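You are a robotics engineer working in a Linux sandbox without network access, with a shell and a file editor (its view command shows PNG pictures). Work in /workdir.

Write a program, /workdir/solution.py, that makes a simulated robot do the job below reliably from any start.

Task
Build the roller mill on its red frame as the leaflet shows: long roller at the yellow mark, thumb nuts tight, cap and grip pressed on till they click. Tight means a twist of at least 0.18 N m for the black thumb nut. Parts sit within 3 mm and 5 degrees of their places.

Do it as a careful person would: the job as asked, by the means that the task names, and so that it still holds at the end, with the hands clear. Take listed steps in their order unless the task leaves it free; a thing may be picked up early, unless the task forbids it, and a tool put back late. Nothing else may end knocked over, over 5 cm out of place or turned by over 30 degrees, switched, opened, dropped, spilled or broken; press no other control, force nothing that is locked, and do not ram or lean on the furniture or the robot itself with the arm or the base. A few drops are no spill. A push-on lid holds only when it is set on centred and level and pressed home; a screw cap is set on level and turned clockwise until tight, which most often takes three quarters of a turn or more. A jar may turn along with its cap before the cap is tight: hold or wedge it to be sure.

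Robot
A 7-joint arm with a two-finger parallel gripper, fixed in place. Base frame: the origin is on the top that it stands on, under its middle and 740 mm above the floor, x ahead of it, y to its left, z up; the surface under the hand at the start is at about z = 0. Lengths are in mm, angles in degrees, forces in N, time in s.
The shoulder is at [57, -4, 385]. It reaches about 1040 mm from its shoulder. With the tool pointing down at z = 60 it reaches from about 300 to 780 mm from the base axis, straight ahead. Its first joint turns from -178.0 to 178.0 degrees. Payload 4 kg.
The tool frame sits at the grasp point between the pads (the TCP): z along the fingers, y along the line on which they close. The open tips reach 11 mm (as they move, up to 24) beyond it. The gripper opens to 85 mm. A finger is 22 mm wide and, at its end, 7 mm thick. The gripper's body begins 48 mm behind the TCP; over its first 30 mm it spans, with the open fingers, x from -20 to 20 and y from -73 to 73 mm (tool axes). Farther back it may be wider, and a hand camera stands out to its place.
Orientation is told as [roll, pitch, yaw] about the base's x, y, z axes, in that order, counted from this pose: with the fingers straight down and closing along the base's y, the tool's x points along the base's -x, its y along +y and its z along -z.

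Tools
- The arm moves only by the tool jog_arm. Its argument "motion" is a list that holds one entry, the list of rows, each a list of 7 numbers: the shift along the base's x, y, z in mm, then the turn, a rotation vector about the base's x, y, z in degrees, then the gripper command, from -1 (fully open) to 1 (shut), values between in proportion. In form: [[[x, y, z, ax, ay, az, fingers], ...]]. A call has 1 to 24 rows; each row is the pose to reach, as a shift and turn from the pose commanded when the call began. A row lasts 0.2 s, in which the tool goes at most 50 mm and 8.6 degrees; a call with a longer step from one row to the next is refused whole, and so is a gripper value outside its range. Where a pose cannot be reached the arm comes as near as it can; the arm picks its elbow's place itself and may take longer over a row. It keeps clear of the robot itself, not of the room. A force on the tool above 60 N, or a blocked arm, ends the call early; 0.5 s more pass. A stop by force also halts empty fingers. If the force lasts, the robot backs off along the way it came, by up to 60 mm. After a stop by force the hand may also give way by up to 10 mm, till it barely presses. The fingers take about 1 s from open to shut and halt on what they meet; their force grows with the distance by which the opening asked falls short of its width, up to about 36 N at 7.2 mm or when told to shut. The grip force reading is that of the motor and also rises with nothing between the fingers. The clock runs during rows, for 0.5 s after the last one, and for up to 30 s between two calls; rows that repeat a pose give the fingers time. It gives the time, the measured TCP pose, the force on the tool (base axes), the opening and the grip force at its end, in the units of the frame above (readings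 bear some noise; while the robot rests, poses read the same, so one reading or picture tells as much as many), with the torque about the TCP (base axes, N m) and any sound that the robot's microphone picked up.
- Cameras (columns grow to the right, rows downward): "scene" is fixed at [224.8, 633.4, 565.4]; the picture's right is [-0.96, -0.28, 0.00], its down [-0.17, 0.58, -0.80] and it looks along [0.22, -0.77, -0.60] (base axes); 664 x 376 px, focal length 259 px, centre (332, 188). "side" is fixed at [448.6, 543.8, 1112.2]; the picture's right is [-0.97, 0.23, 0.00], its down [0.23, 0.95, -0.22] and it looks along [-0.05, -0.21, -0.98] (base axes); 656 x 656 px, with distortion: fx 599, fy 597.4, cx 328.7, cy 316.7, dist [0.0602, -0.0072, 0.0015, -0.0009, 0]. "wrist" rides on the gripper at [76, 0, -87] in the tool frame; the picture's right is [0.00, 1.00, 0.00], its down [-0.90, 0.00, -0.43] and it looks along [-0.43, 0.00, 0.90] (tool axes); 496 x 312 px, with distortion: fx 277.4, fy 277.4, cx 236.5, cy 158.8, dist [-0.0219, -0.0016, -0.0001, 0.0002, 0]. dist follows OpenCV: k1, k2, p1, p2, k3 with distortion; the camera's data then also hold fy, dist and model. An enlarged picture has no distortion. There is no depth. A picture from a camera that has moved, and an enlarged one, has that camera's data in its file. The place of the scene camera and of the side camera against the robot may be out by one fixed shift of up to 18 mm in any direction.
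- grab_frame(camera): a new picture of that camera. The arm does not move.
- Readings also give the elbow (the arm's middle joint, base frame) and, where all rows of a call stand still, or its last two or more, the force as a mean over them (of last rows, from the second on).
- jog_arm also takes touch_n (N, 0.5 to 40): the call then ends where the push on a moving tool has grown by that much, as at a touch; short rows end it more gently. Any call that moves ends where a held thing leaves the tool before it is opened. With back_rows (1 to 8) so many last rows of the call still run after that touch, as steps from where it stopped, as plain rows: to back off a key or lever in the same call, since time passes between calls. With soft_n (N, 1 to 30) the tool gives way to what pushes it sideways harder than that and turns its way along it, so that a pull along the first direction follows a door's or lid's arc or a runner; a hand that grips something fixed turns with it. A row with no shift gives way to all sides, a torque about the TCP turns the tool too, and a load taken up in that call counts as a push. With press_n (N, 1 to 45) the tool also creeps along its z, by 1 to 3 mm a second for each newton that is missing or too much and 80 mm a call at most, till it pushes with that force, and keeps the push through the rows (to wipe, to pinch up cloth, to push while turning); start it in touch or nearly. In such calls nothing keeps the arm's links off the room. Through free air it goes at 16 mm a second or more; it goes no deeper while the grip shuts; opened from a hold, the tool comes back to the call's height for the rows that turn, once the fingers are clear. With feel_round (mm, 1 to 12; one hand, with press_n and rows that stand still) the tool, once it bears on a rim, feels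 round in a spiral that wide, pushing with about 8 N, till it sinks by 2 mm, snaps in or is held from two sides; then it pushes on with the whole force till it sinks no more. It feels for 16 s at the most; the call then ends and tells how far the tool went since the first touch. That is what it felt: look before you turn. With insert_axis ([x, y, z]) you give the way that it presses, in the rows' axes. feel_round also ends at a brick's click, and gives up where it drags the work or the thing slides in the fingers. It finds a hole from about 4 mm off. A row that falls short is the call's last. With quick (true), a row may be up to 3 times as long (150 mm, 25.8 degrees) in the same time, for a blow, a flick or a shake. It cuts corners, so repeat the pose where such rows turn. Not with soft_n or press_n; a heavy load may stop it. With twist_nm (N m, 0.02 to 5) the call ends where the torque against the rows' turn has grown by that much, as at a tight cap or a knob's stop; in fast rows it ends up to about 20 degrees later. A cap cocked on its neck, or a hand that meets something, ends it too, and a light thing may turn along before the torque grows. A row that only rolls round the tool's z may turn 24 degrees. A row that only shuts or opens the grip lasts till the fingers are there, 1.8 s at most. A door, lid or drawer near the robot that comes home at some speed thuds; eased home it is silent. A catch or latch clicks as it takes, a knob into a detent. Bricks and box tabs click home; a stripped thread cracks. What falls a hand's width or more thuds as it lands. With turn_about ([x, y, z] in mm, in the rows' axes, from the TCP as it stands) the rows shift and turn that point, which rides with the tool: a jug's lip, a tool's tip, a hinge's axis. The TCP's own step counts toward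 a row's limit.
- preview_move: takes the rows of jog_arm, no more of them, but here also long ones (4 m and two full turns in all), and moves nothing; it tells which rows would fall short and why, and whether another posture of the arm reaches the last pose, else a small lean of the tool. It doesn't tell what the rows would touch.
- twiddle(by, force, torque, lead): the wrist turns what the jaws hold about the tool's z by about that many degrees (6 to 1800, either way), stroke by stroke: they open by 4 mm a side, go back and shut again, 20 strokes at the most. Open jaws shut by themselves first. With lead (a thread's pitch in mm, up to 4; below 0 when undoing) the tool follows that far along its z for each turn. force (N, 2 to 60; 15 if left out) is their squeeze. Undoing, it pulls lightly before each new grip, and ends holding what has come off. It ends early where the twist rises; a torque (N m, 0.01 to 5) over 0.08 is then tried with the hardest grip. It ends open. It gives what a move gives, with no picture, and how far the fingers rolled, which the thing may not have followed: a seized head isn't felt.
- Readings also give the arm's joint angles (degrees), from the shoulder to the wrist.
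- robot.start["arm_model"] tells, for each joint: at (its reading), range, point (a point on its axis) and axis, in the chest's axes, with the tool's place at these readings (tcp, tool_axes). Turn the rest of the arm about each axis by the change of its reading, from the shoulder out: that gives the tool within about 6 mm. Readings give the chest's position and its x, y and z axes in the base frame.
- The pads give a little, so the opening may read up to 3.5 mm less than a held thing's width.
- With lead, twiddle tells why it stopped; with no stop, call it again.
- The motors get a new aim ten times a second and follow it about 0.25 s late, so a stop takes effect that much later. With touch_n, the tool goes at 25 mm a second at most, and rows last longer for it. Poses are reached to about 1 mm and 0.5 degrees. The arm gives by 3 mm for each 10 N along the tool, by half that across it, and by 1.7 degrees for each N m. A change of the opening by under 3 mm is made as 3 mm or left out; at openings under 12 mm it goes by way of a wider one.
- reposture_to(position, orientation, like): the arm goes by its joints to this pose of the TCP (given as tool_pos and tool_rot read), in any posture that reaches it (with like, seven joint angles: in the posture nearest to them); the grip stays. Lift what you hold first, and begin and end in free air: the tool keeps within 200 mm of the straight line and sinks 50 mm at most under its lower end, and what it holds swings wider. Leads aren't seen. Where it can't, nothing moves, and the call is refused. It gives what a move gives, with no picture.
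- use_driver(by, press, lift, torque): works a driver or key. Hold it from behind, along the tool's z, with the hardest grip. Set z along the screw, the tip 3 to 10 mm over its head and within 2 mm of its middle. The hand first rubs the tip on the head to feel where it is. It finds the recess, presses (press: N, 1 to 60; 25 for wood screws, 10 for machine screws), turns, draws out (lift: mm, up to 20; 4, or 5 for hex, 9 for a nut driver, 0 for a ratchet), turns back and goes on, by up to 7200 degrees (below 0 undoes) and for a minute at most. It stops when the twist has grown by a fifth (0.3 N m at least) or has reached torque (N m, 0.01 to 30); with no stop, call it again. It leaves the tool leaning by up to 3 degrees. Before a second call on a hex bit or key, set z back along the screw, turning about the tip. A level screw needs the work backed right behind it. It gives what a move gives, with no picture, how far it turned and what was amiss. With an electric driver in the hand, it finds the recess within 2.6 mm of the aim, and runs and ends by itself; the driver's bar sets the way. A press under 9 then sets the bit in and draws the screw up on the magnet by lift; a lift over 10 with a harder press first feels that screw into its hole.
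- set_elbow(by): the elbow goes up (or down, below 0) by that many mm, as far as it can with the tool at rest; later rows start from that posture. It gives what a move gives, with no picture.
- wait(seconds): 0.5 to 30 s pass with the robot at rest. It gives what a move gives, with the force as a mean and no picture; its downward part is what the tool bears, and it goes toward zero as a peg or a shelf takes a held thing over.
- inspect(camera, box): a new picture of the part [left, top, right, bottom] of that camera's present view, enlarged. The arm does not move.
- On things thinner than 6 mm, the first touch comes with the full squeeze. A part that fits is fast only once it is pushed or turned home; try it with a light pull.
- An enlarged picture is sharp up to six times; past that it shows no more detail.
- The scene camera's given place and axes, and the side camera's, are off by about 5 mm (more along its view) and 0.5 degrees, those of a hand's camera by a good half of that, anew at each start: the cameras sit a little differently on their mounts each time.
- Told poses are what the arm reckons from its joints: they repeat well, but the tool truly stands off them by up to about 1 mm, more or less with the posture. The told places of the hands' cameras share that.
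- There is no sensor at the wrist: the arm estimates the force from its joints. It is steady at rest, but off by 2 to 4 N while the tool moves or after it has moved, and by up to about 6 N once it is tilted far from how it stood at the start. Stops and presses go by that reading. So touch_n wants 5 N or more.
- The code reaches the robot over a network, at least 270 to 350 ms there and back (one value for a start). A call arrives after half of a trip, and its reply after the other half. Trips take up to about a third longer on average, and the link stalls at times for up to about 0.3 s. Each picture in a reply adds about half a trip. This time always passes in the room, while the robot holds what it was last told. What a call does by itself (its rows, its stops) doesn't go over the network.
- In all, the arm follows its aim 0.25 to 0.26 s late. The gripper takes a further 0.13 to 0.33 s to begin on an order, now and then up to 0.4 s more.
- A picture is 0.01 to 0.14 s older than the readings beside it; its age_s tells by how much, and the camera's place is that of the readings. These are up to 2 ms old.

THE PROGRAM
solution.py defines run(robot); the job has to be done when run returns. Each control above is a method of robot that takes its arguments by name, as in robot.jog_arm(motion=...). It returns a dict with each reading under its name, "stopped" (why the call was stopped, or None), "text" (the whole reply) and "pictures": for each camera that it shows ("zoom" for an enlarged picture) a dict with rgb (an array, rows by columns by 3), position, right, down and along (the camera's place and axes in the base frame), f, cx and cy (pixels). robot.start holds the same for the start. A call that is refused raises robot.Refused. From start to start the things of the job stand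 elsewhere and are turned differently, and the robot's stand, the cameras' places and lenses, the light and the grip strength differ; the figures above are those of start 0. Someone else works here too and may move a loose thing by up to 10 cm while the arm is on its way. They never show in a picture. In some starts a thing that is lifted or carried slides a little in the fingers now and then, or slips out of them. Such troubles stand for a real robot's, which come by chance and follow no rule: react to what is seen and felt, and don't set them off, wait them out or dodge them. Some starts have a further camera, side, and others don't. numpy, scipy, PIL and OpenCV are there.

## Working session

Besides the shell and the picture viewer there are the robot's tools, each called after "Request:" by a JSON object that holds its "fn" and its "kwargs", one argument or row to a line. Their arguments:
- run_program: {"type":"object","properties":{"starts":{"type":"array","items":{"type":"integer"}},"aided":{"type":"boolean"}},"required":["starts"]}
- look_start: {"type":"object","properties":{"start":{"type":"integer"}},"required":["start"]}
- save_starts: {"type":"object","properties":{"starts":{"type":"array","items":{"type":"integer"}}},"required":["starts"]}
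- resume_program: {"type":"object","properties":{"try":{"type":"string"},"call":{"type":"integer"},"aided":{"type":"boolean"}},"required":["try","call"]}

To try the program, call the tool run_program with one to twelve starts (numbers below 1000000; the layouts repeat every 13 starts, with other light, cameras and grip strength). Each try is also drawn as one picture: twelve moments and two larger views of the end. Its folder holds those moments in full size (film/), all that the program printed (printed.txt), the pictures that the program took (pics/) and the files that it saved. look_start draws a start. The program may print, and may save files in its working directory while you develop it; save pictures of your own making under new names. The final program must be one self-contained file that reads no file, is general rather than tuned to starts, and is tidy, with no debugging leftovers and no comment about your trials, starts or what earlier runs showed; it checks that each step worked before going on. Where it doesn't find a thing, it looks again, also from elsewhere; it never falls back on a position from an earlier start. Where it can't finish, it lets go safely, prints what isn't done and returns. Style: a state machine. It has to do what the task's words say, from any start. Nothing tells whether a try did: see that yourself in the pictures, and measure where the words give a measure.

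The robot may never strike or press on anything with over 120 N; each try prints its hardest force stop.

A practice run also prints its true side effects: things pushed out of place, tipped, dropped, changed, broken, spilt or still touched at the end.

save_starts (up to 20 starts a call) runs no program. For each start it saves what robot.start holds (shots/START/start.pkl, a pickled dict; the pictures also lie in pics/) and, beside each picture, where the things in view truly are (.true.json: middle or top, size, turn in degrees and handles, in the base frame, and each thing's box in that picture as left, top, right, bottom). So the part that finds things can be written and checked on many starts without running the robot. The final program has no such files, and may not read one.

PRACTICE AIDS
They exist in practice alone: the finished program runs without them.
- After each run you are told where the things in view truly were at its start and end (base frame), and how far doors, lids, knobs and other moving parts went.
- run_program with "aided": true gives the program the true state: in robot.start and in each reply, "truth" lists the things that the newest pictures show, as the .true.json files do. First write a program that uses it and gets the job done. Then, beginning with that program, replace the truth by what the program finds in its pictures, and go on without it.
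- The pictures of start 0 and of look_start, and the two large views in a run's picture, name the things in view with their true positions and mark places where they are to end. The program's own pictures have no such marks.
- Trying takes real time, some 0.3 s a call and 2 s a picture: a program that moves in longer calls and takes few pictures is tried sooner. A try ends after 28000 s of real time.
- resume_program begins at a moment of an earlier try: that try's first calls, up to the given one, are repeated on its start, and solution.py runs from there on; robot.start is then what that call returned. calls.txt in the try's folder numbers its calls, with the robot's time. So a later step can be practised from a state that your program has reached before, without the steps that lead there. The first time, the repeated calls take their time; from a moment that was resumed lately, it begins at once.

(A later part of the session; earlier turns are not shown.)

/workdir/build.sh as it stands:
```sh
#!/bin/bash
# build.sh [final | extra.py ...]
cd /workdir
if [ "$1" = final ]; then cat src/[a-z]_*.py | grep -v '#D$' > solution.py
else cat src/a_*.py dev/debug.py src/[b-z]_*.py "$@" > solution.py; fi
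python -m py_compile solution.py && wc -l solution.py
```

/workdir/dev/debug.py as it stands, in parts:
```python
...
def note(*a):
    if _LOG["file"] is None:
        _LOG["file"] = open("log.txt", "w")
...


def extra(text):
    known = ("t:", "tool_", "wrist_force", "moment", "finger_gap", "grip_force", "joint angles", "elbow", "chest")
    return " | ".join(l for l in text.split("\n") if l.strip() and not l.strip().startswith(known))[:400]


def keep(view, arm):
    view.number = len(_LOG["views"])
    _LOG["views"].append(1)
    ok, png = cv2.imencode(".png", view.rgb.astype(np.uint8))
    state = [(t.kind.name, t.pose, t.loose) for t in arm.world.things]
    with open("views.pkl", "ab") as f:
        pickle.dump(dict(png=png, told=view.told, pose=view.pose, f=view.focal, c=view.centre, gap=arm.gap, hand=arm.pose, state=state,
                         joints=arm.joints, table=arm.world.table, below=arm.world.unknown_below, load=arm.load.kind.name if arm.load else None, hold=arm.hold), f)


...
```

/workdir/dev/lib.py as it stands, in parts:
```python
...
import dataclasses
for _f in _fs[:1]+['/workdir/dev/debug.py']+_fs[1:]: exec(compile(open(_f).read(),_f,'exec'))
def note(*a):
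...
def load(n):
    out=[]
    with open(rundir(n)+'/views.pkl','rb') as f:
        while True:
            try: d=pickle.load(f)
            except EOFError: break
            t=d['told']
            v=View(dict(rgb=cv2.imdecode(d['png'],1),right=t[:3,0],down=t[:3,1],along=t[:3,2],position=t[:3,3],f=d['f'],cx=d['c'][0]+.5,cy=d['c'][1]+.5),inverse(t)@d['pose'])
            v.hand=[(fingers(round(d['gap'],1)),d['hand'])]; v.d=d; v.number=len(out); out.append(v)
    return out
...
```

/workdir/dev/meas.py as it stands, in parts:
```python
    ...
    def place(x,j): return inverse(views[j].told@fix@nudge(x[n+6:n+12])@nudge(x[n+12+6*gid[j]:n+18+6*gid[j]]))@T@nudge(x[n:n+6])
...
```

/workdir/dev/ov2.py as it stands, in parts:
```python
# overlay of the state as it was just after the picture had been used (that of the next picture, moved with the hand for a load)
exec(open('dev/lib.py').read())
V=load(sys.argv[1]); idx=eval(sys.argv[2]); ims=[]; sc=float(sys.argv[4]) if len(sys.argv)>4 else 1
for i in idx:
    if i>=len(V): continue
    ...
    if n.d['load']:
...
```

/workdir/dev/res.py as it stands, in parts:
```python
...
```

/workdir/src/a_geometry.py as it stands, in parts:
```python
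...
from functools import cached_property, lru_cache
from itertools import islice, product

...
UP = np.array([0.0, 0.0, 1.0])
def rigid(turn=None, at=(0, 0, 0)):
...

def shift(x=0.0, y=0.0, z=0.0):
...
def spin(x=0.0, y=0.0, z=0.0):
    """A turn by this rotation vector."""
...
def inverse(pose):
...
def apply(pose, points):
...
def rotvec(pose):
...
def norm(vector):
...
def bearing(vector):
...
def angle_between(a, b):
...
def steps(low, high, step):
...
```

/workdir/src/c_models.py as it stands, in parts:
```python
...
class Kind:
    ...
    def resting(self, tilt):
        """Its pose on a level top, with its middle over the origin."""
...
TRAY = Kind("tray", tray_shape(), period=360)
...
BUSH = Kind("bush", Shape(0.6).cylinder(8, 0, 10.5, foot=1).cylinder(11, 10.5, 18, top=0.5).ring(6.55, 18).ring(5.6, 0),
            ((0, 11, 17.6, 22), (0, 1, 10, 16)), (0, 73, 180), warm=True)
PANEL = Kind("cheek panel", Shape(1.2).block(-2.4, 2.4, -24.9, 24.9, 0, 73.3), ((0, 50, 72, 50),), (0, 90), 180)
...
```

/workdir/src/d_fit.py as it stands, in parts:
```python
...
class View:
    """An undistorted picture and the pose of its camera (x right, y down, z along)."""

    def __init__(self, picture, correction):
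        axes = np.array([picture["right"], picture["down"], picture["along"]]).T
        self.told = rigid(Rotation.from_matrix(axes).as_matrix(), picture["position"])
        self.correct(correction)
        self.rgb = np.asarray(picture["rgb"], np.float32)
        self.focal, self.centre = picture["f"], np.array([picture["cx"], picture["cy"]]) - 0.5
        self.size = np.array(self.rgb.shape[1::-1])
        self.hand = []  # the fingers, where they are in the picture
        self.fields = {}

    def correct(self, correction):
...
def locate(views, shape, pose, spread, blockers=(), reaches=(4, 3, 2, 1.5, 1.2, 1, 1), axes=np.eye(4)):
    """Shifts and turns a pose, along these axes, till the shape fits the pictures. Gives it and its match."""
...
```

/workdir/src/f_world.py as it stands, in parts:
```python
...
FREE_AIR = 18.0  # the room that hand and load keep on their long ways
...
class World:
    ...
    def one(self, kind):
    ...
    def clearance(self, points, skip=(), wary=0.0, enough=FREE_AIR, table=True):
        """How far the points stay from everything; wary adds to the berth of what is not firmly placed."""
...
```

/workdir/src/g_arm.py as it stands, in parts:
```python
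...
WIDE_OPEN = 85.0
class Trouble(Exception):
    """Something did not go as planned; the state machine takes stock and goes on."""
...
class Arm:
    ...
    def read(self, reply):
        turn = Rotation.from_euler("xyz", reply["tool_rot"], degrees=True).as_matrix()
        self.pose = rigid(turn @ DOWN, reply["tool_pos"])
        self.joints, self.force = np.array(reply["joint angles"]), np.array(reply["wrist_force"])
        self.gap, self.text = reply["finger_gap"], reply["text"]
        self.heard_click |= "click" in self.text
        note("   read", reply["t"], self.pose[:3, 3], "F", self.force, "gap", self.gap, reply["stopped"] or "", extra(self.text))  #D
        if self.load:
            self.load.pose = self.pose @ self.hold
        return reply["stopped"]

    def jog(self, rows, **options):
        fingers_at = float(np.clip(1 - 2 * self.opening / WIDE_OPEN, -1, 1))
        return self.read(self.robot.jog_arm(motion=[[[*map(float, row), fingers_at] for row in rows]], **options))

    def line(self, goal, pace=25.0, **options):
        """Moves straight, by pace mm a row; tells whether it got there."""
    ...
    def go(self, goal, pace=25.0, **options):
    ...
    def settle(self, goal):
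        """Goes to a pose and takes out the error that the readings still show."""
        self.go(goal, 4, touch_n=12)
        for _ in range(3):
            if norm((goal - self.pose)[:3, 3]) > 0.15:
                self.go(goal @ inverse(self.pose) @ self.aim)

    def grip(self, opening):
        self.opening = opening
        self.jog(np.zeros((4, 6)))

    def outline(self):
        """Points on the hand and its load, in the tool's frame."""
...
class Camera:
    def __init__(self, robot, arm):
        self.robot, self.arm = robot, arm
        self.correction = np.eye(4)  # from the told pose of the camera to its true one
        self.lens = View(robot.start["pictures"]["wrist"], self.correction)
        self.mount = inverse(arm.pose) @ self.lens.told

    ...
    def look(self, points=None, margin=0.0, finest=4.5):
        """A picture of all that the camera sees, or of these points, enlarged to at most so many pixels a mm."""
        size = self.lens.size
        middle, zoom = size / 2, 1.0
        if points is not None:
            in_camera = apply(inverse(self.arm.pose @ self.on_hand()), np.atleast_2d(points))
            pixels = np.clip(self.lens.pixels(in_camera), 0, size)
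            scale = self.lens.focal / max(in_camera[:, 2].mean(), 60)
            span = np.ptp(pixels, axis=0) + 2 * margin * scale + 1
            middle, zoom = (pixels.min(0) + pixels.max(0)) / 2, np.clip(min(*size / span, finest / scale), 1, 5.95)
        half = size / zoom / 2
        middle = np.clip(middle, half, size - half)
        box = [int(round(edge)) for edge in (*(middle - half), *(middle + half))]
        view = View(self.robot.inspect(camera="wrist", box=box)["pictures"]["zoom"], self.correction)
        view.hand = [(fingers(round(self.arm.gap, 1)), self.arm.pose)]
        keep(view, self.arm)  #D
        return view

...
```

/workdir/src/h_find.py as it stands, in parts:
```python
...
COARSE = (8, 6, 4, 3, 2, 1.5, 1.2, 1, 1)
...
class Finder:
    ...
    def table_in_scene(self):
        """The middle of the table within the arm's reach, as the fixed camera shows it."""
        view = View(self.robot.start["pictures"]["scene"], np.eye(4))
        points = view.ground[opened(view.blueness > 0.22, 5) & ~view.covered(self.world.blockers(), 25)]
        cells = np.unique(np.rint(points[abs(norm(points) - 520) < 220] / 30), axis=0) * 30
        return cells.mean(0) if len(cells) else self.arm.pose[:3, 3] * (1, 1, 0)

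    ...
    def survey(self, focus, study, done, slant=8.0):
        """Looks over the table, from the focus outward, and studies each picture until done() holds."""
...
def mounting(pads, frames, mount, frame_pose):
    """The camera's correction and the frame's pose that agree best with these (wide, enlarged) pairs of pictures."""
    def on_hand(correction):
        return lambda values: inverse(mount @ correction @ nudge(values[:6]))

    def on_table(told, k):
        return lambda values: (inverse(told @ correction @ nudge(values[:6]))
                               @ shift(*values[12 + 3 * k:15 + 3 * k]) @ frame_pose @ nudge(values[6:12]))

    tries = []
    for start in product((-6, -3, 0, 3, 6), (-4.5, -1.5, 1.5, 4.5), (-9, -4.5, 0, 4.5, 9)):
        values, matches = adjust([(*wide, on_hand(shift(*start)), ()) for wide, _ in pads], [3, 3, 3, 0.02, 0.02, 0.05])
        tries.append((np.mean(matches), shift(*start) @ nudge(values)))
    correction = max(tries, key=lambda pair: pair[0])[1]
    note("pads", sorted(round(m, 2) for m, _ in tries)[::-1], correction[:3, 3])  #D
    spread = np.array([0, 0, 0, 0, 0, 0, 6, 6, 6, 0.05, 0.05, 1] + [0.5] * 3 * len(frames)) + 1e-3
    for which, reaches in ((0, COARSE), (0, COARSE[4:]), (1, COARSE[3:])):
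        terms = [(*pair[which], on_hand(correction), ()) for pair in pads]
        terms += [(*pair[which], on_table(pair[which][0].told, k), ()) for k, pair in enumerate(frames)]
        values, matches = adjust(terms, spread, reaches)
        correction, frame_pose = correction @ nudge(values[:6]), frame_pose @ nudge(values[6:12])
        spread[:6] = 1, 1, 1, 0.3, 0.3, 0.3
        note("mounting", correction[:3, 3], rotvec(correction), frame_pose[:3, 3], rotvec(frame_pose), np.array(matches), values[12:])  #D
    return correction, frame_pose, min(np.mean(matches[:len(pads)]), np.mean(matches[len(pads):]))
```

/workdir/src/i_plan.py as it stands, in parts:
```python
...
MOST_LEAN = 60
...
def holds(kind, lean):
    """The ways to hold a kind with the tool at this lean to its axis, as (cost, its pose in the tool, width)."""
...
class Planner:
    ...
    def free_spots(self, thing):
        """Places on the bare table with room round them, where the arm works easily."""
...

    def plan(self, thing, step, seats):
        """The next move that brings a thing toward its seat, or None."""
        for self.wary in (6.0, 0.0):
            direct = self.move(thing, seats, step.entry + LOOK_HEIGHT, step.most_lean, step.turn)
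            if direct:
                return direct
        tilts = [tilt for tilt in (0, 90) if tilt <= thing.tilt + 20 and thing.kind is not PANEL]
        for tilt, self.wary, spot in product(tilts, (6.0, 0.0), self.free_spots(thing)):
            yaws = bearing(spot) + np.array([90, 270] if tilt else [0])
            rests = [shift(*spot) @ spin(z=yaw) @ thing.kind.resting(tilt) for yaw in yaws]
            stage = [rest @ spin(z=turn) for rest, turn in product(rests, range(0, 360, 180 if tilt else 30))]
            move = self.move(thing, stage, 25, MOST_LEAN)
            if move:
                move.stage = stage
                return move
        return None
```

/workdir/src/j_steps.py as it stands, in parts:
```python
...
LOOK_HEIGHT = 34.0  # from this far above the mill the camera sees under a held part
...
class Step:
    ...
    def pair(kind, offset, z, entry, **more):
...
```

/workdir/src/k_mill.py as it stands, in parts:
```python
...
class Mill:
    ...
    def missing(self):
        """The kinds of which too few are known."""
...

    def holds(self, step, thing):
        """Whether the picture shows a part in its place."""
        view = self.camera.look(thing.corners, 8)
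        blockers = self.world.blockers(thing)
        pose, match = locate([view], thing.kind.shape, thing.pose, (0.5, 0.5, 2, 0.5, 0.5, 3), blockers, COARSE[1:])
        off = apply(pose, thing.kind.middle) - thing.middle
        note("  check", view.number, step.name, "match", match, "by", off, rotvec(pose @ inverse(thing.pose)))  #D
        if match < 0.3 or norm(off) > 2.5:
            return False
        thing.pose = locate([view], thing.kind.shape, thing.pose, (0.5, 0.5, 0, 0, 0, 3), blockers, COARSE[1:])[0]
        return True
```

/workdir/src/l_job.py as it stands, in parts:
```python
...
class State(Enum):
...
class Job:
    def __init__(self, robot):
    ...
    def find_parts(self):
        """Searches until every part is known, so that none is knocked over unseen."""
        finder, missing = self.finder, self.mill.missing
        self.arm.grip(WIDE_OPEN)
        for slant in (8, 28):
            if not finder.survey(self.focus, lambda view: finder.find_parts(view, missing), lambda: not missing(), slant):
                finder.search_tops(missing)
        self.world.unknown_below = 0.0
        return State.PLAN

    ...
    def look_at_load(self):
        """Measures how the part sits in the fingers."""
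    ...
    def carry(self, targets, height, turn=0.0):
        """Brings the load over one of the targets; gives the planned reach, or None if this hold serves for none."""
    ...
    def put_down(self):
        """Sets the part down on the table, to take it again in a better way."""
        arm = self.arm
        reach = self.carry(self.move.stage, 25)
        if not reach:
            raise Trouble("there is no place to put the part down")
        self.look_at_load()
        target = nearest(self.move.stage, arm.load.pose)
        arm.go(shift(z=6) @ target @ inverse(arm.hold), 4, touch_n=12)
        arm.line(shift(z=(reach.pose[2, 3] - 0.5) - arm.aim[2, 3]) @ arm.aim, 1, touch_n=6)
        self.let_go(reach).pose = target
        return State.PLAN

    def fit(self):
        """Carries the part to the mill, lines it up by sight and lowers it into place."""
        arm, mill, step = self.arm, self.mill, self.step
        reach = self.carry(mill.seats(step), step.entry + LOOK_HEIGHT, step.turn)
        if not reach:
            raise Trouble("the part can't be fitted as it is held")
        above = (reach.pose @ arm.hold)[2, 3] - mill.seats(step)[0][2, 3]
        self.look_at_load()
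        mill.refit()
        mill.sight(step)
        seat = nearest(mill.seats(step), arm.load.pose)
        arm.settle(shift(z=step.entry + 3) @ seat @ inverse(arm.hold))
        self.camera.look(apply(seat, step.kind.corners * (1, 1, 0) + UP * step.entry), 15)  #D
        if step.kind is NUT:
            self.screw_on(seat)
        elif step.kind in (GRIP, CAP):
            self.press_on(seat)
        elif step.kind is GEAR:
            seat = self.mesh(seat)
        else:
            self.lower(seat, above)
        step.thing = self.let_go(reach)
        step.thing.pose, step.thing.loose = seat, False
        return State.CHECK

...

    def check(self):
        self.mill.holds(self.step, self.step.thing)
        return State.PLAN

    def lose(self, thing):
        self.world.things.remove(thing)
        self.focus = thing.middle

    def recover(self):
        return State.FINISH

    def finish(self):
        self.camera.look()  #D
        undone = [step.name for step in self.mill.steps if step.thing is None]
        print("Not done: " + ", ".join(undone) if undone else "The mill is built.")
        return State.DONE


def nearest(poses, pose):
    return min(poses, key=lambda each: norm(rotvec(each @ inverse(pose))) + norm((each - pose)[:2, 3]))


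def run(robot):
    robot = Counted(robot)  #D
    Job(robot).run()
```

```bash
cd /workdir; python - <<'E'
p='src/d_fit.py'; s=open(p).read()
s=s.replace('''    def __init__(self, picture, correction):
        axes = np.array([picture["right"], picture["down"], picture["along"]]).T
        self.told = rigid(Rotation.from_matrix(axes).as_matrix(), picture["position"])
        self.correct(correction)
''','''    def __init__(self, picture, told=None, correction=np.eye(4)):
        axes = np.array([picture["right"], picture["down"], picture["along"]]).T
        self.told = rigid(Rotation.from_matrix(axes).as_matrix(), picture["position"]) if told is None else told
        self.correct(correction)
''')
open(p,'w').write(s)
p='src/g_arm.py'; s=open(p).read()
s=s.replace('''View(robot.start["pictures"]["wrist"], self.correction)''','''View(robot.start["pictures"]["wrist"])''')
s=s.replace('''        view = View(self.robot.inspect(camera="wrist", box=box)["pictures"]["zoom"], self.correction)
''','''        reply = self.robot.inspect(camera="wrist", box=box)
        self.arm.read(reply)
        view = View(reply["pictures"]["zoom"], self.arm.pose @ self.mount, self.correction)
        view.given = View(reply["pictures"]["zoom"]).told  #D
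''')
open(p,'w').write(s)
p='src/h_find.py'; s=open(p).read()
s=s.replace('''View(self.robot.start["pictures"]["scene"], np.eye(4))''','''View(self.robot.start["pictures"]["scene"])''')
s=s.replace("product((-6, -3, 0, 3, 6), (-4.5, -1.5, 1.5, 4.5), (-9, -4.5, 0, 4.5, 9))","product(steps(-7.5, 7.5, 3), steps(-6, 6, 3), steps(-10, 10, 5))")
open(p,'w').write(s)
p='dev/lib.py'; s=open(p).read()
s=s.replace("cy=d['c'][1]+.5),inverse(t)@d['pose'])","cy=d['c'][1]+.5),None,inverse(t)@d['pose'])")
open(p,'w').write(s)
p='dev/debug.py'; s=open(p).read()
s=s.replace("png=png, told=view.told,","png=png, given=view.given, told=view.told,")
s=s.replace('''"elbow", "chest")''','''"elbow", "chest", "joints allow", "mean force", "stopped:", "picture", "zoom")''')
open(p,'w').write(s)
p='src/l_job.py'; s=open(p).read()
s=s.replace("arm.settle(shift(z=step.entry + 3)","arm.settle(shift(z=step.entry + 5)")
open(p,'w').write(s)
E
./build.sh
```

```text
1814 solution.py
```

Request:
{"fn": "run_program", "kwargs": {
  "starts": [8]
}}

```text
start 8: the program crashed; ended at 14 s after 3 calls; force stops 0; side effects: none; picture: runs/018_start8/film.png
truly, at the start (base frame, mm): bronze bush middle [330.0, 303.0, 9.0], turned -8.0 degrees; bronze bush middle [424.0, 333.0, 9.0], turned -113.0 degrees; long drive roller middle [618.0, 95.0, 69.0], turned -173.0 degrees; roller washer middle [669.0, 299.0, 39.0], turned -178.0 degrees; spacer tube middle [724.0, 301.0, 65.0], turned -178.0 degrees; cheek panel middle [728.0, 186.0, 65.0], turned -178.0 degrees; roller gear middle [468.0, 109.0, 10.0], turned 57.0 degrees; bronze bush middle [796.0, 338.0, 9.0], turned 12.0 degrees; bronze bush middle [640.0, 381.0, 9.0], turned 89.0 degrees; short idler roller middle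 [553.0, 90.0, 60.0], turned 94.0 degrees; roller washer middle [671.0, 244.0, 39.0], turned -178.0 degrees; spacer tube middle [726.0, 246.0, 65.0], turned -178.0 degrees; cheek panel middle [678.0, 185.0, 65.0], turned -178.0 degrees; roller gear middle [187.0, 291.0, 10.0], turned 146.0 degrees; bearing plate middle [-72.0, 307.0, 6.0], turned 1.0 degrees; crank arm middle [278.0, 88.0, 18.0], turned -64.0 degrees
truly, at the end (base frame, mm): bronze bush middle [330.0, 303.0, 9.0], turned -8.0 degrees; bronze bush middle [424.0, 333.0, 9.0], turned -113.0 degrees; long drive roller middle [618.0, 95.0, 69.0], turned -173.0 degrees; roller washer middle [669.0, 299.0, 39.0], turned -178.0 degrees; spacer tube middle [724.0, 301.0, 65.0], turned -178.0 degrees; cheek panel middle [728.0, 186.0, 65.0], turned -178.0 degrees; roller gear middle [468.0, 109.0, 10.0], turned 57.0 degrees; bronze bush middle [796.0, 338.0, 9.0], turned 12.0 degrees; bronze bush middle [640.0, 381.0, 9.0], turned 89.0 degrees; short idler roller middle [553.0, 90.0, 60.0], turned 94.0 degrees; roller washer middle [671.0, 244.0, 39.0], turned -178.0 degrees; spacer tube middle [726.0, 246.0, 65.0], turned -178.0 degrees; cheek panel middle [678.0, 185.0, 65.0], turned -178.0 degrees; roller gear middle [187.0, 291.0, 10.0], turned 146.0 degrees; bearing plate middle [-72.0, 307.0, 6.0], turned 1.0 degrees; crank arm middle [278.0, 88.0, 18.0], turned -64.0 degrees
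Traceback (most recent call last):
  File "solution.py", line 1814, in run
    Job(robot).run()
    ~~~~~~~~~~~~~~^^
  File "solution.py", line 1594, in run
    state = getattr(self, state.name.lower())()
  File "solution.py", line 1605, in find_room
    if not finder.survey(finder.table_in_scene(), lambda view: finder.find_board(FRAME, view), lambda: world.one(FRAME)):
           ~~~~~~~~~~~~~^^^^^^^^^^^^^^^^^^^^^^^^^^^^^^^^^^^^^^^^^^^^^^^^^^^^^^^^^^^^^^^^^^^^^^^^^^^^^^^^^^^^^^^^^^^^^^^^
  File "solution.py", line 1087, in survey
    view = self.overview()
  File "solution.py", line 1060, in overview
    view = self.camera.look()
  File "solution.py", line 953, in look
    self.arm.read(reply)
    ~~~~~~~~~~~~~^^^^^^^
  File "solution.py", line 827, in read
    turn = Rotation.from_euler("xyz", reply["tool_rot"], degrees=True).as_matrix()
                                      ~~~~~^^^^^^^^^^^^
KeyError: 'tool_rot'
```

```bash
cd /workdir; dev/lg 18_8 "identify|travel|found|ends|pads|board|leaflet|STATE|plan" | W=150 cut -c1-150 | head -120
```

```text
(no output)
```

```bash
cd /workdir; python - <<'E'
p='src/g_arm.py'; s=open(p).read()
s=s.replace('''        reply = self.robot.inspect(camera="wrist", box=box)
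        self.arm.read(reply)
''','''        reply = self.robot.inspect(camera="wrist", box=box)
''')
s=s.replace('''        size = self.lens.size
        middle, zoom''','''        self.arm.rest()
        size = self.lens.size
        middle, zoom''')
s=s.replace('''        self.heard_click |= "click" in self.text
''','''        self.heard_click |= "click" in self.text
        self.at_rest = False
''')
s=s.replace('''    def jog(self, rows, **options):''','''    def rest(self):
        """Lets the arm come to rest, so that the readings hold for the next pictures."""
        if not self.at_rest:
            self.read(self.robot.wait(seconds=0.5))
            self.at_rest = True

    def jog(self, rows, **options):''')
open(p,'w').write(s)
E
./build.sh
```

```text
1821 solution.py
```

Request:
{"fn": "run_program", "kwargs": {
  "starts": [8]
}}

```text
start 8: the program ran to its end; ended at 394 s after 223 calls; force stops 0; side effects: none; picture: runs/019_start8/film.png
truly, at the start (base frame, mm): bronze bush middle [330.0, 303.0, 9.0], turned -8.0 degrees; bronze bush middle [424.0, 333.0, 9.0], turned -113.0 degrees; long drive roller middle [618.0, 95.0, 69.0], turned -173.0 degrees; roller washer middle [669.0, 299.0, 39.0], turned -178.0 degrees; spacer tube middle [724.0, 301.0, 65.0], turned -178.0 degrees; cheek panel middle [728.0, 186.0, 65.0], turned -178.0 degrees; roller gear middle [468.0, 109.0, 10.0], turned 57.0 degrees; bronze bush middle [796.0, 338.0, 9.0], turned 12.0 degrees; bronze bush middle [640.0, 381.0, 9.0], turned 89.0 degrees; short idler roller middle [553.0, 90.0, 60.0], turned 94.0 degrees; roller washer middle [671.0, 244.0, 39.0], turned -178.0 degrees; spacer tube middle [726.0, 246.0, 65.0], turned -178.0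 degrees; cheek panel middle [678.0, 185.0, 65.0], turned -178.0 degrees; roller gear middle [187.0, 291.0, 10.0], turned 146.0 degrees; bearing plate middle [-72.0, 307.0, 6.0], turned 1.0 degrees; crank arm middle [278.0, 88.0, 18.0], turned -64.0 degrees
truly, at the end (base frame, mm): bronze bush middle [357.0, 220.0, 29.0], turned -37.0 degrees; bronze bush middle [323.0, 220.0, 29.0], turned 7.0 degrees; long drive roller middle [622.0, 95.0, 69.0], turned -176.0 degrees; roller washer middle [669.0, 299.0, 39.0], turned -178.0 degrees; spacer tube middle [724.0, 301.0, 65.0], turned -178.0 degrees; cheek panel middle [299.0, 220.0, 67.0], turned 180.0 degrees; roller gear middle [468.0, 109.0, 10.0], turned 57.0 degrees; bronze bush middle [796.0, 338.0, 9.0], turned 12.0 degrees; bronze bush middle [640.0, 381.0, 9.0], turned 89.0 degrees; short idler roller middle [553.0, 90.0, 60.0], turned 94.0 degrees; roller washer middle [671.0, 244.0, 39.0], turned -178.0 degrees; spacer tube middle [726.0, 246.0, 65.0], turned -178.0 degrees; cheek panel middle [379.0, 220.0, 67.0], turned 180.0 degrees; roller gear middle [187.0, 291.0, 10.0], turned 146.0 degrees; bearing plate middle [-72.0, 307.0, 6.0], turned 1.0 degrees; crank arm middle [278.0, 88.0, 18.0], turned -64.0 degrees
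long roller: the arm was stopped on its way
Not done: long roller, short roller, washer on the long roller, washer on the short roller, spacer tube at the marked side, spacer tube at the other side, bearing plate, upper bush on the long roller, upper bush on the short roller, thumb nut at the marked side, thumb nut at the other side, gear on the long roller, gear on the short roller, crank, grip, cap
```

```bash
cd /workdir; W=150 dev/lg 19_8 "identify|travel|found|ends|pads|board|leaflet|STATE|plan" | head -120
```

```text
[7]   close [344.44 220.74  -5.86] -0.15 [0.786363269354375, 0.737043184866924]
[24] mounting [-1.6  -1.32 -5.74] [-0.   -0.   -0.01] [341.54 220.2   -4.69] [ 0.   -0.   -0.06] [0.89 0.76 0.65 0.64 0.64 0.65] [-0.42  0.87 -0.02 -0
[24] mounting [-1.29 -1.98 -5.58] [-0.34 -0.16 -0.02] [341.58 220.2   -0.65] [ 0.   -0.01 -0.05] [0.89 0.75 0.68 0.67 0.69 0.68] [-0.14  0.26 -0.06  0
[24] mounting [-1.29 -2.01 -5.5 ] [-0.42 -0.16  0.02] [341.6  220.18  -0.06] [ 0.02 -0.03 -0.07] [0.9  0.62 0.77 0.81 0.8  0.84] [-0.11  0.28 -0.07  0
[28]   close [643.33 237.42   1.26] 1.94 [0.9113157144760965, 0.691214759378401]
[67]   refit 41 bush match 0.71 by [0.06 0.39 0.01] [ 0. -0. -0.]
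[70]   load 43 bush match 0.74 by [ 0.19 -0.01 -0.16] [-0.05  0.13  0.02] gap 21.8
[72]   load 44 bush match 0.75 by [ 0.01 -0.01 -0.08] [ 0.02 -0.29 -0.01] gap 21.8
[75]   load 45 bush match 0.7 by [ 0.07 -0.   -0.06] [-0.04  0.12  0.02] gap 21.8
[76]   frame 46 match 0.8 by [ 0.11  0.15 -0.04] [ 0.    0.   -0.01] z -0.1
[76]   sight 47 frame match 0.83 by [-0.01  0.01  0.  ] [-0. -0. -0.]
[80]   lowered to [0.11 0.25 4.3 ] above 4.5 F [-0.4 -1.1 -1.2]
[82]   check 49 bush at the marked side match 0.73 by [0.22 0.45 0.88] [-0.1   0.21 -0.  ]
[85]   refit 50 bush match 0.77 by [-0.01  0.28  0.01] [ 0. -0. -0.]
[89]   load 52 bush match 0.78 by [ 0.02 -0.01 -0.45] [-0.32  0.07 -0.  ] gap 21.8
[91]   load 53 bush match 0.79 by [ 0.04  0.01 -0.07] [-0.1  -0.03 -0.  ] gap 21.8
[96]   load 54 bush match 0.81 by [ 0.14  0.01 -0.24] [-0.04 -0.19  0.  ] gap 21.8
[96]   frame 55 match 0.79 by [-0.78 -0.1   0.01] [ 0.   -0.   -0.11] z -0.09
[97]   sight 56 frame match 0.71 by [-0.17 -0.01  0.  ] [0. 0. 0.]
[102]   lowered to [-0.77  0.14  1.03] above 1.0 F [ 0.4 -1.  -0.6]
[104]   check 58 bush at the other side match 0.75 by [-0.24  0.27  0.71] [-0.01 -0.15 -0.  ]
[109]   refit 59 cheek panel match 0.68 by [ 0.24 -0.12 -0.01] [-0.   -0.   -0.36]
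[113]   load 61 cheek panel match 0.88 by [-0.73  0.07  0.78] [ 0.03 -0.81 -0.05] gap 49.9
[116]   load 62 cheek panel match 0.95 by [-0.04 -0.01  0.45] [-0.13  0.58 -0.17] gap 49.9
[120]   load 63 cheek panel match 0.9 by [-0.05 -0.02  0.09] [-0.05  0.05 -0.06] gap 49.9
[120]   frame 64 match 0.77 by [ 0.85 -0.18  0.09] [0.   0.   0.12] z -0.0
[121]   sight 65 frame match 0.74 by [-0.    0.06  0.  ] [-0. -0. -0.]
[125]   lowered to [ 0.09  0.35 -0.4 ] above 0.0 F [-0.7  0.5 -0.5]
[127]   check 67 cheek panel at the marked side match 0.28 by [-0.49  0.05 -0.71] [-0.12  0.1   1.29]
[130]   refit 68 cheek panel match 0.64 by [ 0.13  0.43 -0.02] [-0.    0.   -0.36]
[133]   load 70 cheek panel match 0.63 by [-0.71  0.03  0.26] [-0.02 -0.43 -0.16] gap 49.9
[135]   load 71 cheek panel match 0.76 by [-0.05 -0.01  0.6 ] [-0.02  0.72 -0.14] gap 49.9
[140]   load 72 cheek panel match 0.75 by [-0.05 -0.02  0.18] [-0.02 -0.01 -0.03] gap 49.9
[141]   frame 73 match 0.72 by [-0.09 -0.03 -0.07] [ 0.    0.   -0.04] z -0.08
[141]   sight 74 frame match 0.85 by [-0.05 -0.04  0.  ] [0. 0. 0.]
[145]   lowered to [0.1  0.07 0.41] above -0.0 F [-1.9 -0.3  1. ]
[147]   check 76 cheek panel at the other side match 0.92 by [-0.16 -0.1  -0.76] [-0.01  0.2  -0.01]
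[152]   refit 77 long roller match 0.63 by [0.13 0.06 0.01] [-0.   -0.   -0.01]
[155]   load 79 long roller match 0.67 by [ 0.1   0.05 -0.2 ] [-0.26  0.1   0.  ] gap 10.1
[157]   load 80 long roller match 0.69 by [ 0.13 -0.01 -0.22] [ 0.01  0.06 -0.  ] gap 10.1
[158] TROUBLE the arm was stopped on its way
```

```bash
cd /workdir; export OMP_NUM_THREADS=1; tail -16 runs/019_start8/log.txt | cut -c1-330; grep -n -A14 "sight 65" runs/019_start8/log.txt | cut -c1-130; python dev/ov2.py 19_8 "[63,66,67,75,76,80]" 3 1
```

```text
[152]    read 374.3 [619.3  93.6 185.7] F [-1.2 -0.2  0. ] gap 22.6  
[153]    read 379.4 [618.9  94.4 101.1] F [-0.7  0.4 -0.1] gap 22.6  
[153]    read 380.8 [619.   94.4 101.1] F [-0.8  0.4 -0.1] gap 22.6  
[154]    read 383.5 [619.   94.3 101.1] F [-0.7  0.3  0. ] gap 10.1  
[155]    read 384.9 [619.   94.3 101.1] F [-0.7  0.3  0. ] gap 10.1  
[155]   load 79 long roller match 0.67 by [ 0.1   0.05 -0.2 ] [-0.26  0.1   0.  ] gap 10.1
[156]    read 387.6 [619.   94.3 125.4] F [-1.6 -1.  -4.7] gap 10.1  
[157]    read 389.0 [618.9  94.3 125. ] F [-1.6 -1.  -4.6] gap 10.1  
[157]   load 80 long roller match 0.69 by [ 0.13 -0.01 -0.22] [ 0.01  0.06 -0.  ] gap 10.1
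[157] STATE FIT long roller
[157]   travel 3 legs to [358.09 220.11 214.1 ] [ 36.38  24.41   0.   116.66  -0.11  39.1   23.58] room 14.0
[158]    read 391.6 [625.   95.6 209.6] F [ 1.4 -1.2  3.4] gap 0.0 the held thing left the tool; the commanded pose is now the measured one 
[158] TROUBLE the arm was stopped on its way
[158] STATE RECOVER long roller
[158] STATE FINISH long roller
[158]    read 393.0 [622.1  94.9 203.7] F [-1.3 -1.3 -0.3] gap 0.0  
190:[121]   sight 65 frame match 0.74 by [-0.    0.06  0.  ] [-0. -0. -0.]
191-[122]    read 288.5 [383.6 220.3 119.3] F [-0.5 -0.8 -1.8] gap 49.9  
192-[122]    read 289.5 [383.6 219.  119.4] F [-0.2 -1.  -1.9] gap 49.9  
193-[123]    read 290.6 [385.  220.4 119.3] F [ 0.2 -0.9 -1.3] gap 49.9  
194-[123]    read 291.7 [383.1 220.1 119.4] F [-0.7 -0.3 -1.1] gap 49.9  
195-[123]    read 293.1 [383.6 220.1 119.8] F [-0.6 -0.4 -0.8] gap 49.9  
196-[125]    read 296.9 [383.7 220.2 102.5] F [-0.7  0.5 -0.5] gap 49.9  
197-[125]   lowered to [ 0.09  0.35 -0.4 ] above 0.0 F [-0.7  0.5 -0.5]
198-[126]    read 299.1 [383.7 220.2 102.5] F [-0.6  0.4 -0.6] gap 60.1  
199-[127]    read 302.6 [383.4 219.9 150.5] F [-0.3 -1.7 -0.2] gap 60.1  
200-[127] STATE CHECK cheek panel at the marked side
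201-[127]    read 304.0 [383.4 219.8 150.2] F [-0.3 -1.7 -0.2] gap 60.1  
202-[127]   check 67 cheek panel at the marked side match 0.28 by [-0.49  0.05 -0.71] [-0.12  0.1   1.29]
203-[127] STATE PLAN cheek panel at the marked side
204-[127]   plan [730.15 185.34  65.91] tilt 0.0 lean 0.0 direct wary 6.0
```

View /workdir/view/a.png

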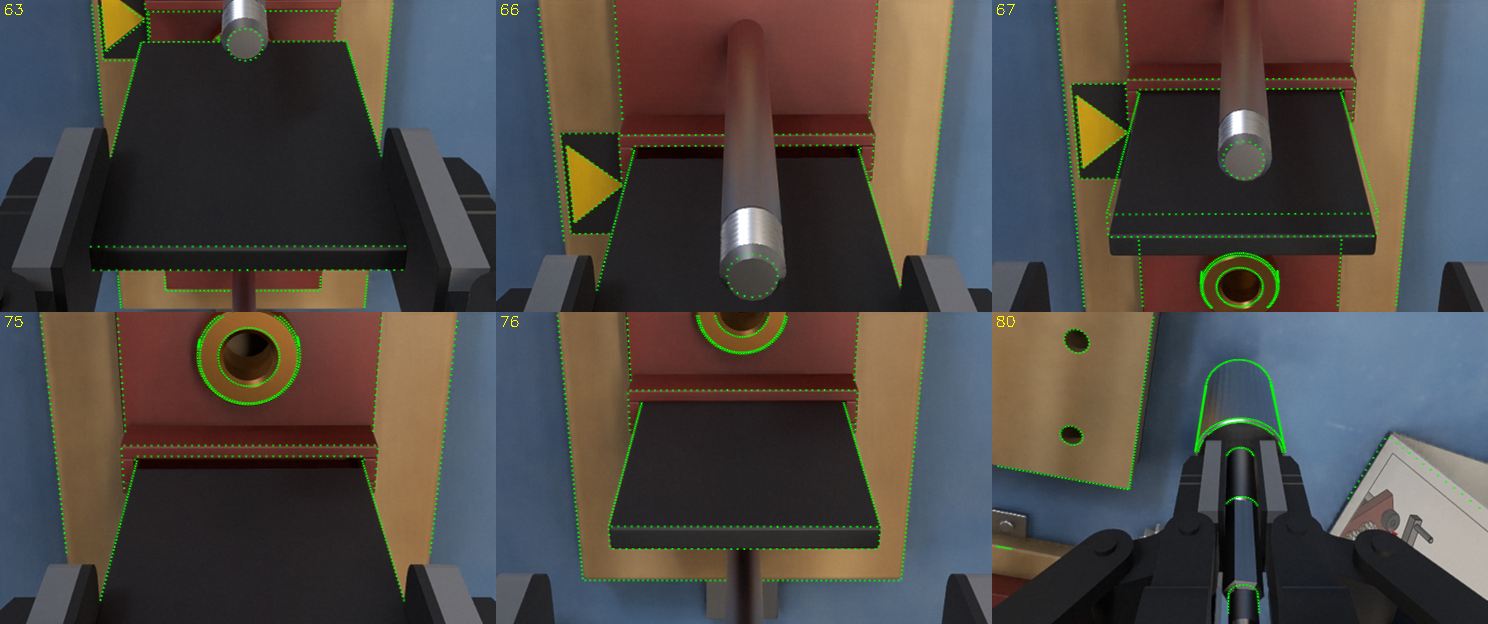

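```bash
cd /workdir; python - <<'E'
p='src/g_arm.py'; s=open(p).read()
old=s[s.index("        self.go(goal, 4, touch_n=12)"):s.index("    def grip(self")]
new='''        self.go(goal, 4, touch_n=12)
        for _ in range(2):
            self.rest()
            note("    settle", (goal - self.pose)[:3, 3], rotvec(goal @ inverse(self.pose)))  #D
            if norm((goal - self.pose)[:3, 3]) > 0.3:
                self.go(goal @ inverse(self.pose) @ self.aim, 0.3)

'''
s=s.replace(old,new)
open(p,'w').write(s)

p='src/i_plan.py'; s=open(p).read()
old=s[s.index("    def plan(self, thing"):]
new='''    def stages(self, thing):
        """Sets of poses in which a thing can be put down on the table, the most upright first."""
        tilts = [tilt for tilt in (0, 90) if tilt in (0, *thing.kind.tilts) or thing.kind is BUSH]
        for tilt, self.wary, spot in product(tilts[thing.kind is PANEL:], (6.0, 0.0), self.free_spots(thing)):
            yaws = bearing(spot) + np.array([90, 270] if tilt else [0])
            rests = [shift(*spot) @ spin(z=yaw) @ thing.kind.resting(tilt) for yaw in yaws]
            yield [rest @ spin(z=turn) for rest, turn in product(rests, range(0, 360, 180 if tilt else 30))]

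    def plan(self, thing, step, seats):
        """The next move that brings a thing toward its seat, or None."""
        for self.wary in (6.0, 0.0):
            direct = self.move(thing, seats, step.entry + LOOK_HEIGHT, step.most_lean, step.turn)
            if direct:
                return direct
        for stage in self.stages(thing):
            if angle_between(stage[0][:3, 2], UP) < thing.tilt + 20:
                move = self.move(thing, stage, 25, MOST_LEAN)
                if move:
                    move.stage = stage
                    return move
        return None


'''
s=s.replace(old,new)
open(p,'w').write(s)

p='src/k_mill.py'; s=open(p).read()
old=s[s.index("    def holds(self, step"):]
new='''    def holds(self, step):
        """Whether the picture shows a step's part in its place. Corrects its pose if it is near there."""
        thing = step.thing
        view = self.camera.look(thing.corners, 8)
        shape, blockers = thing.kind.shape, self.world.blockers(thing)
        starts = [thing.pose @ shift(z=high) @ spin(y=lean) for high, lean in ((0, 0), (3, 0), (0, -3), (0, 3))]
        pose, match = max((locate([view], shape, start, (0.5, 0.5, 2, 0.5, 1, 3), blockers, COARSE[1:], start) for start in starts),
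                          key=lambda pair: pair[1])
        off = apply(pose, thing.kind.middle) - thing.middle
        note("  check", view.number, step.name, "match", match, "by", off, rotvec(pose @ inverse(thing.pose)))  #D
        if match < 0.3:
            return False
        if norm(off[:2]) > 1.8 or off[2] > 2.5 or angle_between(pose[:3, 2], UP) > 2.5:
            thing.pose = pose
            return False
        thing.pose = locate([view], shape, thing.pose, (0.5, 0.5, 0, 0, 0, 3), blockers, COARSE[1:])[0]
        return True


'''
s=s.replace(old,new)
open(p,'w').write(s)

p='src/l_job.py'; s=open(p).read()
old=s[s.index("    def check(self):"):s.index("    def finish(self):")]
new='''    def check(self):
        """Makes sure by sight that the part is in place; if not, it counts as loose again."""
        step = self.step
        if not self.mill.holds(step):
            step.thing.loose, step.thing = True, None
            raise Trouble("the part does not sit in its place")
        return State.PLAN

    def lose(self, thing):
        self.world.things.remove(thing)
        self.world.unknown_below = thing.kind.size.max() + 30
        self.focus = thing.middle

    def back_off(self):
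        """Lifts the hand, and what it holds, into free air."""
        arm = self.arm
        for _ in range(20):
            if self.world.clearance(apply(arm.pose, arm.outline()), (arm.load,)) >= FREE_AIR:
                return
            way = UP if arm.load or arm.pose[2, 3] > 100 else -arm.pose[:3, 2]
            arm.line(shift(*way * 15) @ arm.aim, 4, touch_n=20)

    def recover(self):
        """Gets the hand clear after a trouble, and goes on from what is still known."""
        arm = self.arm
        if arm.load and arm.gap < self.move.width - 4.5:
            self.lose(arm.load)
            arm.load = None
        elif not arm.load and arm.opening == 0:
            arm.grip(self.move.reach.opening)
        self.back_off()
        if arm.load:
            self.move.stage = None
            return State.FIT if self.troubles % 3 else State.PUT_DOWN
        if not self.world.one(TRAY):
            return State.FIND_ROOM
        return State.FIND_PARTS

'''
s=s.replace(old,new)
old=s[s.index("        reach = self.carry(self.move.stage, 25)"):s.index("        arm.go(shift(z=6)")]
new='''        for stage in chain(filter(None, [self.move.stage]), self.planner.stages(arm.load)):
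            reach = self.carry(stage, 25)
            if reach:
                break
        else:
            raise Trouble("there is no place to put the part down")
        self.look_at_load()
        target = nearest(stage, arm.load.pose)
'''
s=s.replace(old,new)
s=s.replace('''        self.arm.grip(WIDE_OPEN)
        for slant in (8, 28):''','''        if missing():
            self.arm.grip(WIDE_OPEN)
        for slant in (8, 28):''')
s=s.replace('''            if not finder.survey(self.focus''','''            if not finder.survey(self.focus''')
open(p,'w').write(s)
p='src/a_geometry.py'; s=open(p).read()
s=s.replace("import islice, product","import chain, islice, product")
open(p,'w').write(s)
E
python dev/res.py 19_8; python dev/res.py 19_8 18
```

```text
2:bush at the marked side@70 | 6:bush at the other side@102 | 10:cheek panel at the marked side@136 | 14:cheek panel at the other side@172 | 18:long roller@204
1867 solution.py
try 019_start8 call 204 PLAN long roller
```

Request:
{"fn": "resume_program", "kwargs": {
  "try": "019_start8",
  "call": 204
}}

```text
start 8: the program ran to its end; ended at 677 s after 129 calls; force stops 0; side effects: none; picture: runs/020_start8/film.png
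truly, at the start (base frame, mm): bronze bush middle [330.0, 303.0, 9.0], turned -8.0 degrees; bronze bush middle [424.0, 333.0, 9.0], turned -113.0 degrees; long drive roller middle [618.0, 95.0, 69.0], turned -173.0 degrees; roller washer middle [669.0, 299.0, 39.0], turned -178.0 degrees; spacer tube middle [724.0, 301.0, 65.0], turned -178.0 degrees; cheek panel middle [728.0, 186.0, 65.0], turned -178.0 degrees; roller gear middle [468.0, 109.0, 10.0], turned 57.0 degrees; bronze bush middle [796.0, 338.0, 9.0], turned 12.0 degrees; bronze bush middle [640.0, 381.0, 9.0], turned 89.0 degrees; short idler roller middle [553.0, 90.0, 60.0], turned 94.0 degrees; roller washer middle [671.0, 244.0, 39.0], turned -178.0 degrees; spacer tube middle [726.0, 246.0, 65.0], turned -178.0 degrees; cheek panel middle [678.0, 185.0, 65.0], turned -178.0 degrees; roller gear middle [187.0, 291.0, 10.0], turned 146.0 degrees; bearing plate middle [-72.0, 307.0, 6.0], turned 1.0 degrees; crank arm middle [278.0, 88.0, 18.0], turned -64.0 degrees
truly, at the end (base frame, mm): bronze bush middle [357.0, 221.0, 29.0], turned -32.0 degrees; bronze bush middle [323.0, 220.0, 29.0], turned 6.0 degrees; long drive roller middle [312.0, 160.0, 28.0], turned -27.0 degrees; roller washer middle [669.0, 300.0, 39.0], turned -178.0 degrees; spacer tube middle [724.0, 302.0, 65.0], turned -178.0 degrees; cheek panel middle [296.0, 220.0, 67.0], turned -180.0 degrees; roller gear middle [468.0, 109.0, 10.0], turned 57.0 degrees; bronze bush middle [796.0, 338.0, 9.0], turned 12.0 degrees; bronze bush middle [640.0, 381.0, 9.0], turned 89.0 degrees; short idler roller middle [553.0, 90.0, 60.0], turned 94.0 degrees; roller washer middle [671.0, 245.0, 39.0], turned -178.0 degrees; spacer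 tube middle [726.0, 247.0, 65.0], turned -178.0 degrees; cheek panel middle [381.0, 220.0, 67.0], turned -180.0 degrees; roller gear middle [187.0, 291.0, 10.0], turned 146.0 degrees; bearing plate middle [-72.0, 307.0, 6.0], turned 1.0 degrees; crank arm middle [278.0, 88.0, 18.0], turned -64.0 degrees
long roller: the arm was stopped on its way
long roller: the part does not sit in its place
There is no long roller that the hand can take.
Not done: long roller, short roller, washer on the long roller, washer on the short roller, spacer tube at the marked side, spacer tube at the other side, bearing plate, upper bush on the long roller, upper bush on the short roller, thumb nut at the marked side, thumb nut at the other side, gear on the long roller, gear on the short roller, crank, grip, cap
```

```bash
cd /workdir; ls runs | tail -2; W=150 dev/lg 20_8 "travel|ends|pads|board|leaflet|STATE|plan" | head -150
```

```text
019_start8
020_start8
[97]   refit 0 long roller match 0.65 by [0.29 0.37 0.01] [-0.   -0.   -0.01]
[101]   load 2 long roller match 0.71 by [-0.09 -0.02 -0.16] [ 0.07  0.08 -0.  ] gap 10.1
[102]   load 3 long roller match 0.71 by [ 0.19 -0.01 -0.23] [-0.03  0.28  0.  ] gap 10.1
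[103] TROUBLE the arm was stopped on its way
[117]   identify 8 [251.39 190.21  23.87] [('long roller', 90, 0.14), ('long roller', 90, 0.12)]
[120]   identify 9 [251.52 250.21  23.89] [('long roller', 90, 0.14), ('long roller', 90, 0.1)]
[122]   identify 10 [311.39 190.09  23.9 ] [('long roller', 90, 0.14), ('long roller', 90, 0.13)]
[125]   identify 11 [311.52 250.09  23.92] [('long roller', 90, 0.14), ('long roller', 90, 0.11)]
[127]   identify 12 [371.39 189.96  23.93] [('long roller', 90, 0.18), ('long roller', 90, 0.14), ('long roller', 0, 0.03)]
[129]   identify 13 [371.52 249.96  23.94] [('long roller', 90, 0.13), ('long roller', 90, 0.12)]
[132]   identify 14 [431.39 189.84  23.95] [('long roller', 90, 0.2), ('long roller', 90, 0.12)]
[135]   identify 15 [431.52 249.84  23.97] [('long roller', 90, 0.19), ('long roller', 90, 0.13)]
[138]   identify 16 [555.93 159.41  39.26] [('long roller', 0, 0.16), ('long roller', 90, 0.04)]
[140]   identify 17 [554.23 209.38  39.26] [('long roller', 90, 0.04), ('long roller', 0, 0.03)]
[142]   identify 18 [552.53 259.35  39.26] []
[144]   identify 19 [550.84 309.32  39.26] [('long roller', 90, 0.17), ('long roller', 0, 0.04)]
[147]   identify 20 [615.89 161.45  39.26] [('long roller', 0, 0.17), ('long roller', 90, 0.06)]
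[149]   identify 21 [614.2  211.42  39.26] [('long roller', 90, 0.06), ('long roller', 90, 0.05)]
[151]   identify 22 [612.5  261.39  39.26] [('long roller', 90, 0.09), ('long roller', 90, 0.07)]
[153]   identify 23 [610.8  311.36  39.26] [('long roller', 90, 0.22), ('long roller', 90, 0.14)]
[155]   identify 24 [675.86 163.48  39.26] [('long roller', 90, 0.13), ('long roller', 90, 0.07)]
[158]   identify 25 [674.16 213.46  39.26] [('long roller', 90, 0.14), ('long roller', 0, 0.05)]
[160]   identify 26 [672.47 263.43  39.26] [('long roller', 0, 0.05)]
[162]   identify 27 [670.77 313.4   39.26] [('long roller', 90, 0.22), ('long roller', 90, 0.19)]
[164]   identify 28 [735.82 165.52  39.26] [('long roller', 90, 0.15), ('long roller', 90, 0.03)]
[166]   identify 29 [734.13 215.49  39.26] [('long roller', 90, 0.11), ('long roller', 0, 0.02)]
[168]   identify 30 [732.43 265.46  39.26] [('long roller', 0, 0.07)]
[170]   identify 31 [730.73 315.43  39.26] [('long roller', 90, 0.18), ('long roller', 90, 0.16)]
[174]   identify 33 [821.33  10.95  10.  ] [('long roller', 90, 0.36), ('long roller', 90, 0.33)]
[177]   identify 35 [816.89   5.    10.  ] [('long roller', 90, 0.51), ('long roller', 90, 0.29)]
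[177] found long roller [822.41  22.15  16.32] 90.0
[186]   refit 36 long roller match 0.49 by [-0.86  1.05  0.02] [-0.    0.    0.21]
[190]   load 38 long roller match 0.48 by [ 0.36  0.03 -0.07] [ 0.03 -0.26 -0.26] gap 9.8
[191]   load 39 long roller match 0.32 by [-0.58 -0.03  0.02] [-0.   -0.11  0.04] gap 9.8
[196]   load 40 long roller match 0.25 by [0.66 0.2  0.07] [ 0.04 -0.8  -0.39] gap 9.8
[204]   refit 41 long roller match 0.5 by [ 0.17 -0.61  0.01] [-0.   -0.   -0.28]
[207]   load 43 long roller match 0.61 by [ 0.08  0.02 -0.16] [ 0.05  0.13 -0.12] gap 9.8
[209]   load 44 long roller match 0.17 by [ 0.13 -0.07  0.05] [-0.06 -0.98  0.12] gap 9.8
[214]   load 45 long roller match 0.22 by [0.69 0.15 0.08] [-0.13 -0.56  0.31] gap 9.8
[215]   frame 46 match 0.69 by [0.59 0.15 0.38] [-0.   -0.    0.04] z 0.3
[215]   sight 47 bush match 0.0 by [0. 0. 0.] [0. 0. 0.]
[217]     settle [0.15 0.19 0.15] [-0.02  0.1   0.04]
[217]     settle [0.15 0.19 0.15] [-0.02  0.1   0.04]
[219]   lowered to [0.85 0.19 5.84] above -0.0 F [-0.6 -0.5 -4.6]
[226]   lowered to [ 0.85 -1.95  0.46] above -0.0 F [-1.9 -1.4 -4.8]
[230]   check 49 long roller match 0.07 by [ 3.15  1.86 -1.18] [-1.54  2.66  0.  ]
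[230] TROUBLE the part does not sit in its place
```

```bash
cd /workdir; export OMP_NUM_THREADS=1; grep -B8 -A2 -m1 TROUBLE runs/020_start8/log.txt | cut -c1-230; grep "plan" runs/020_start8/log.txt; tail -2 runs/020_start8/log.txt | cut -c1-100; python dev/ov2.py 20_8 "[38,39,40,43,44,45,46,48,49]" 3 1
```

```text
[100]    read 385.9 [619.2  94.1 101. ] F [-1.1 -0.7 -0.5] gap 10.1  
[101]   load 2 long roller match 0.71 by [-0.09 -0.02 -0.16] [ 0.07  0.08 -0.  ] gap 10.1
[102]    read 388.9 [618.9  94.2 125.1] F [-0.8 -0.7 -5.2] gap 10.1  
[102]    read 390.4 [618.8  94.2 124.9] F [-0.8 -0.7 -5.3] gap 10.1  
[102]   load 3 long roller match 0.71 by [ 0.19 -0.01 -0.23] [-0.03  0.28  0.  ] gap 10.1
[102] STATE FIT long roller
[103]   travel 3 legs to [358.13 220.24 208.02] [ 36.37  25.22   0.   116.9   -0.16  38.2  -21.37] room 14.0
[103]    read 392.9 [625.6  95.4 211.5] F [0.3 0.1 3.3] gap 0.0 the held thing left the tool; the commanded pose is now the measured one 
[103] TROUBLE the arm was stopped on its way
[103] STATE RECOVER long roller
[103] STATE FIND_PARTS long roller
[94]   plan [618.95  93.99  69.  ] tilt 0.0 lean 0.0 direct wary 6.0
[183]   plan [822.41  22.15  16.32] tilt 90.0 lean 22.5 stage wary 6.0
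[199]   plan [431.02 388.1   16.2 ] tilt 90.0 lean 60.0 direct wary 6.0
[230] STATE PLAN long roller
[973] STATE FINISH long roller
```

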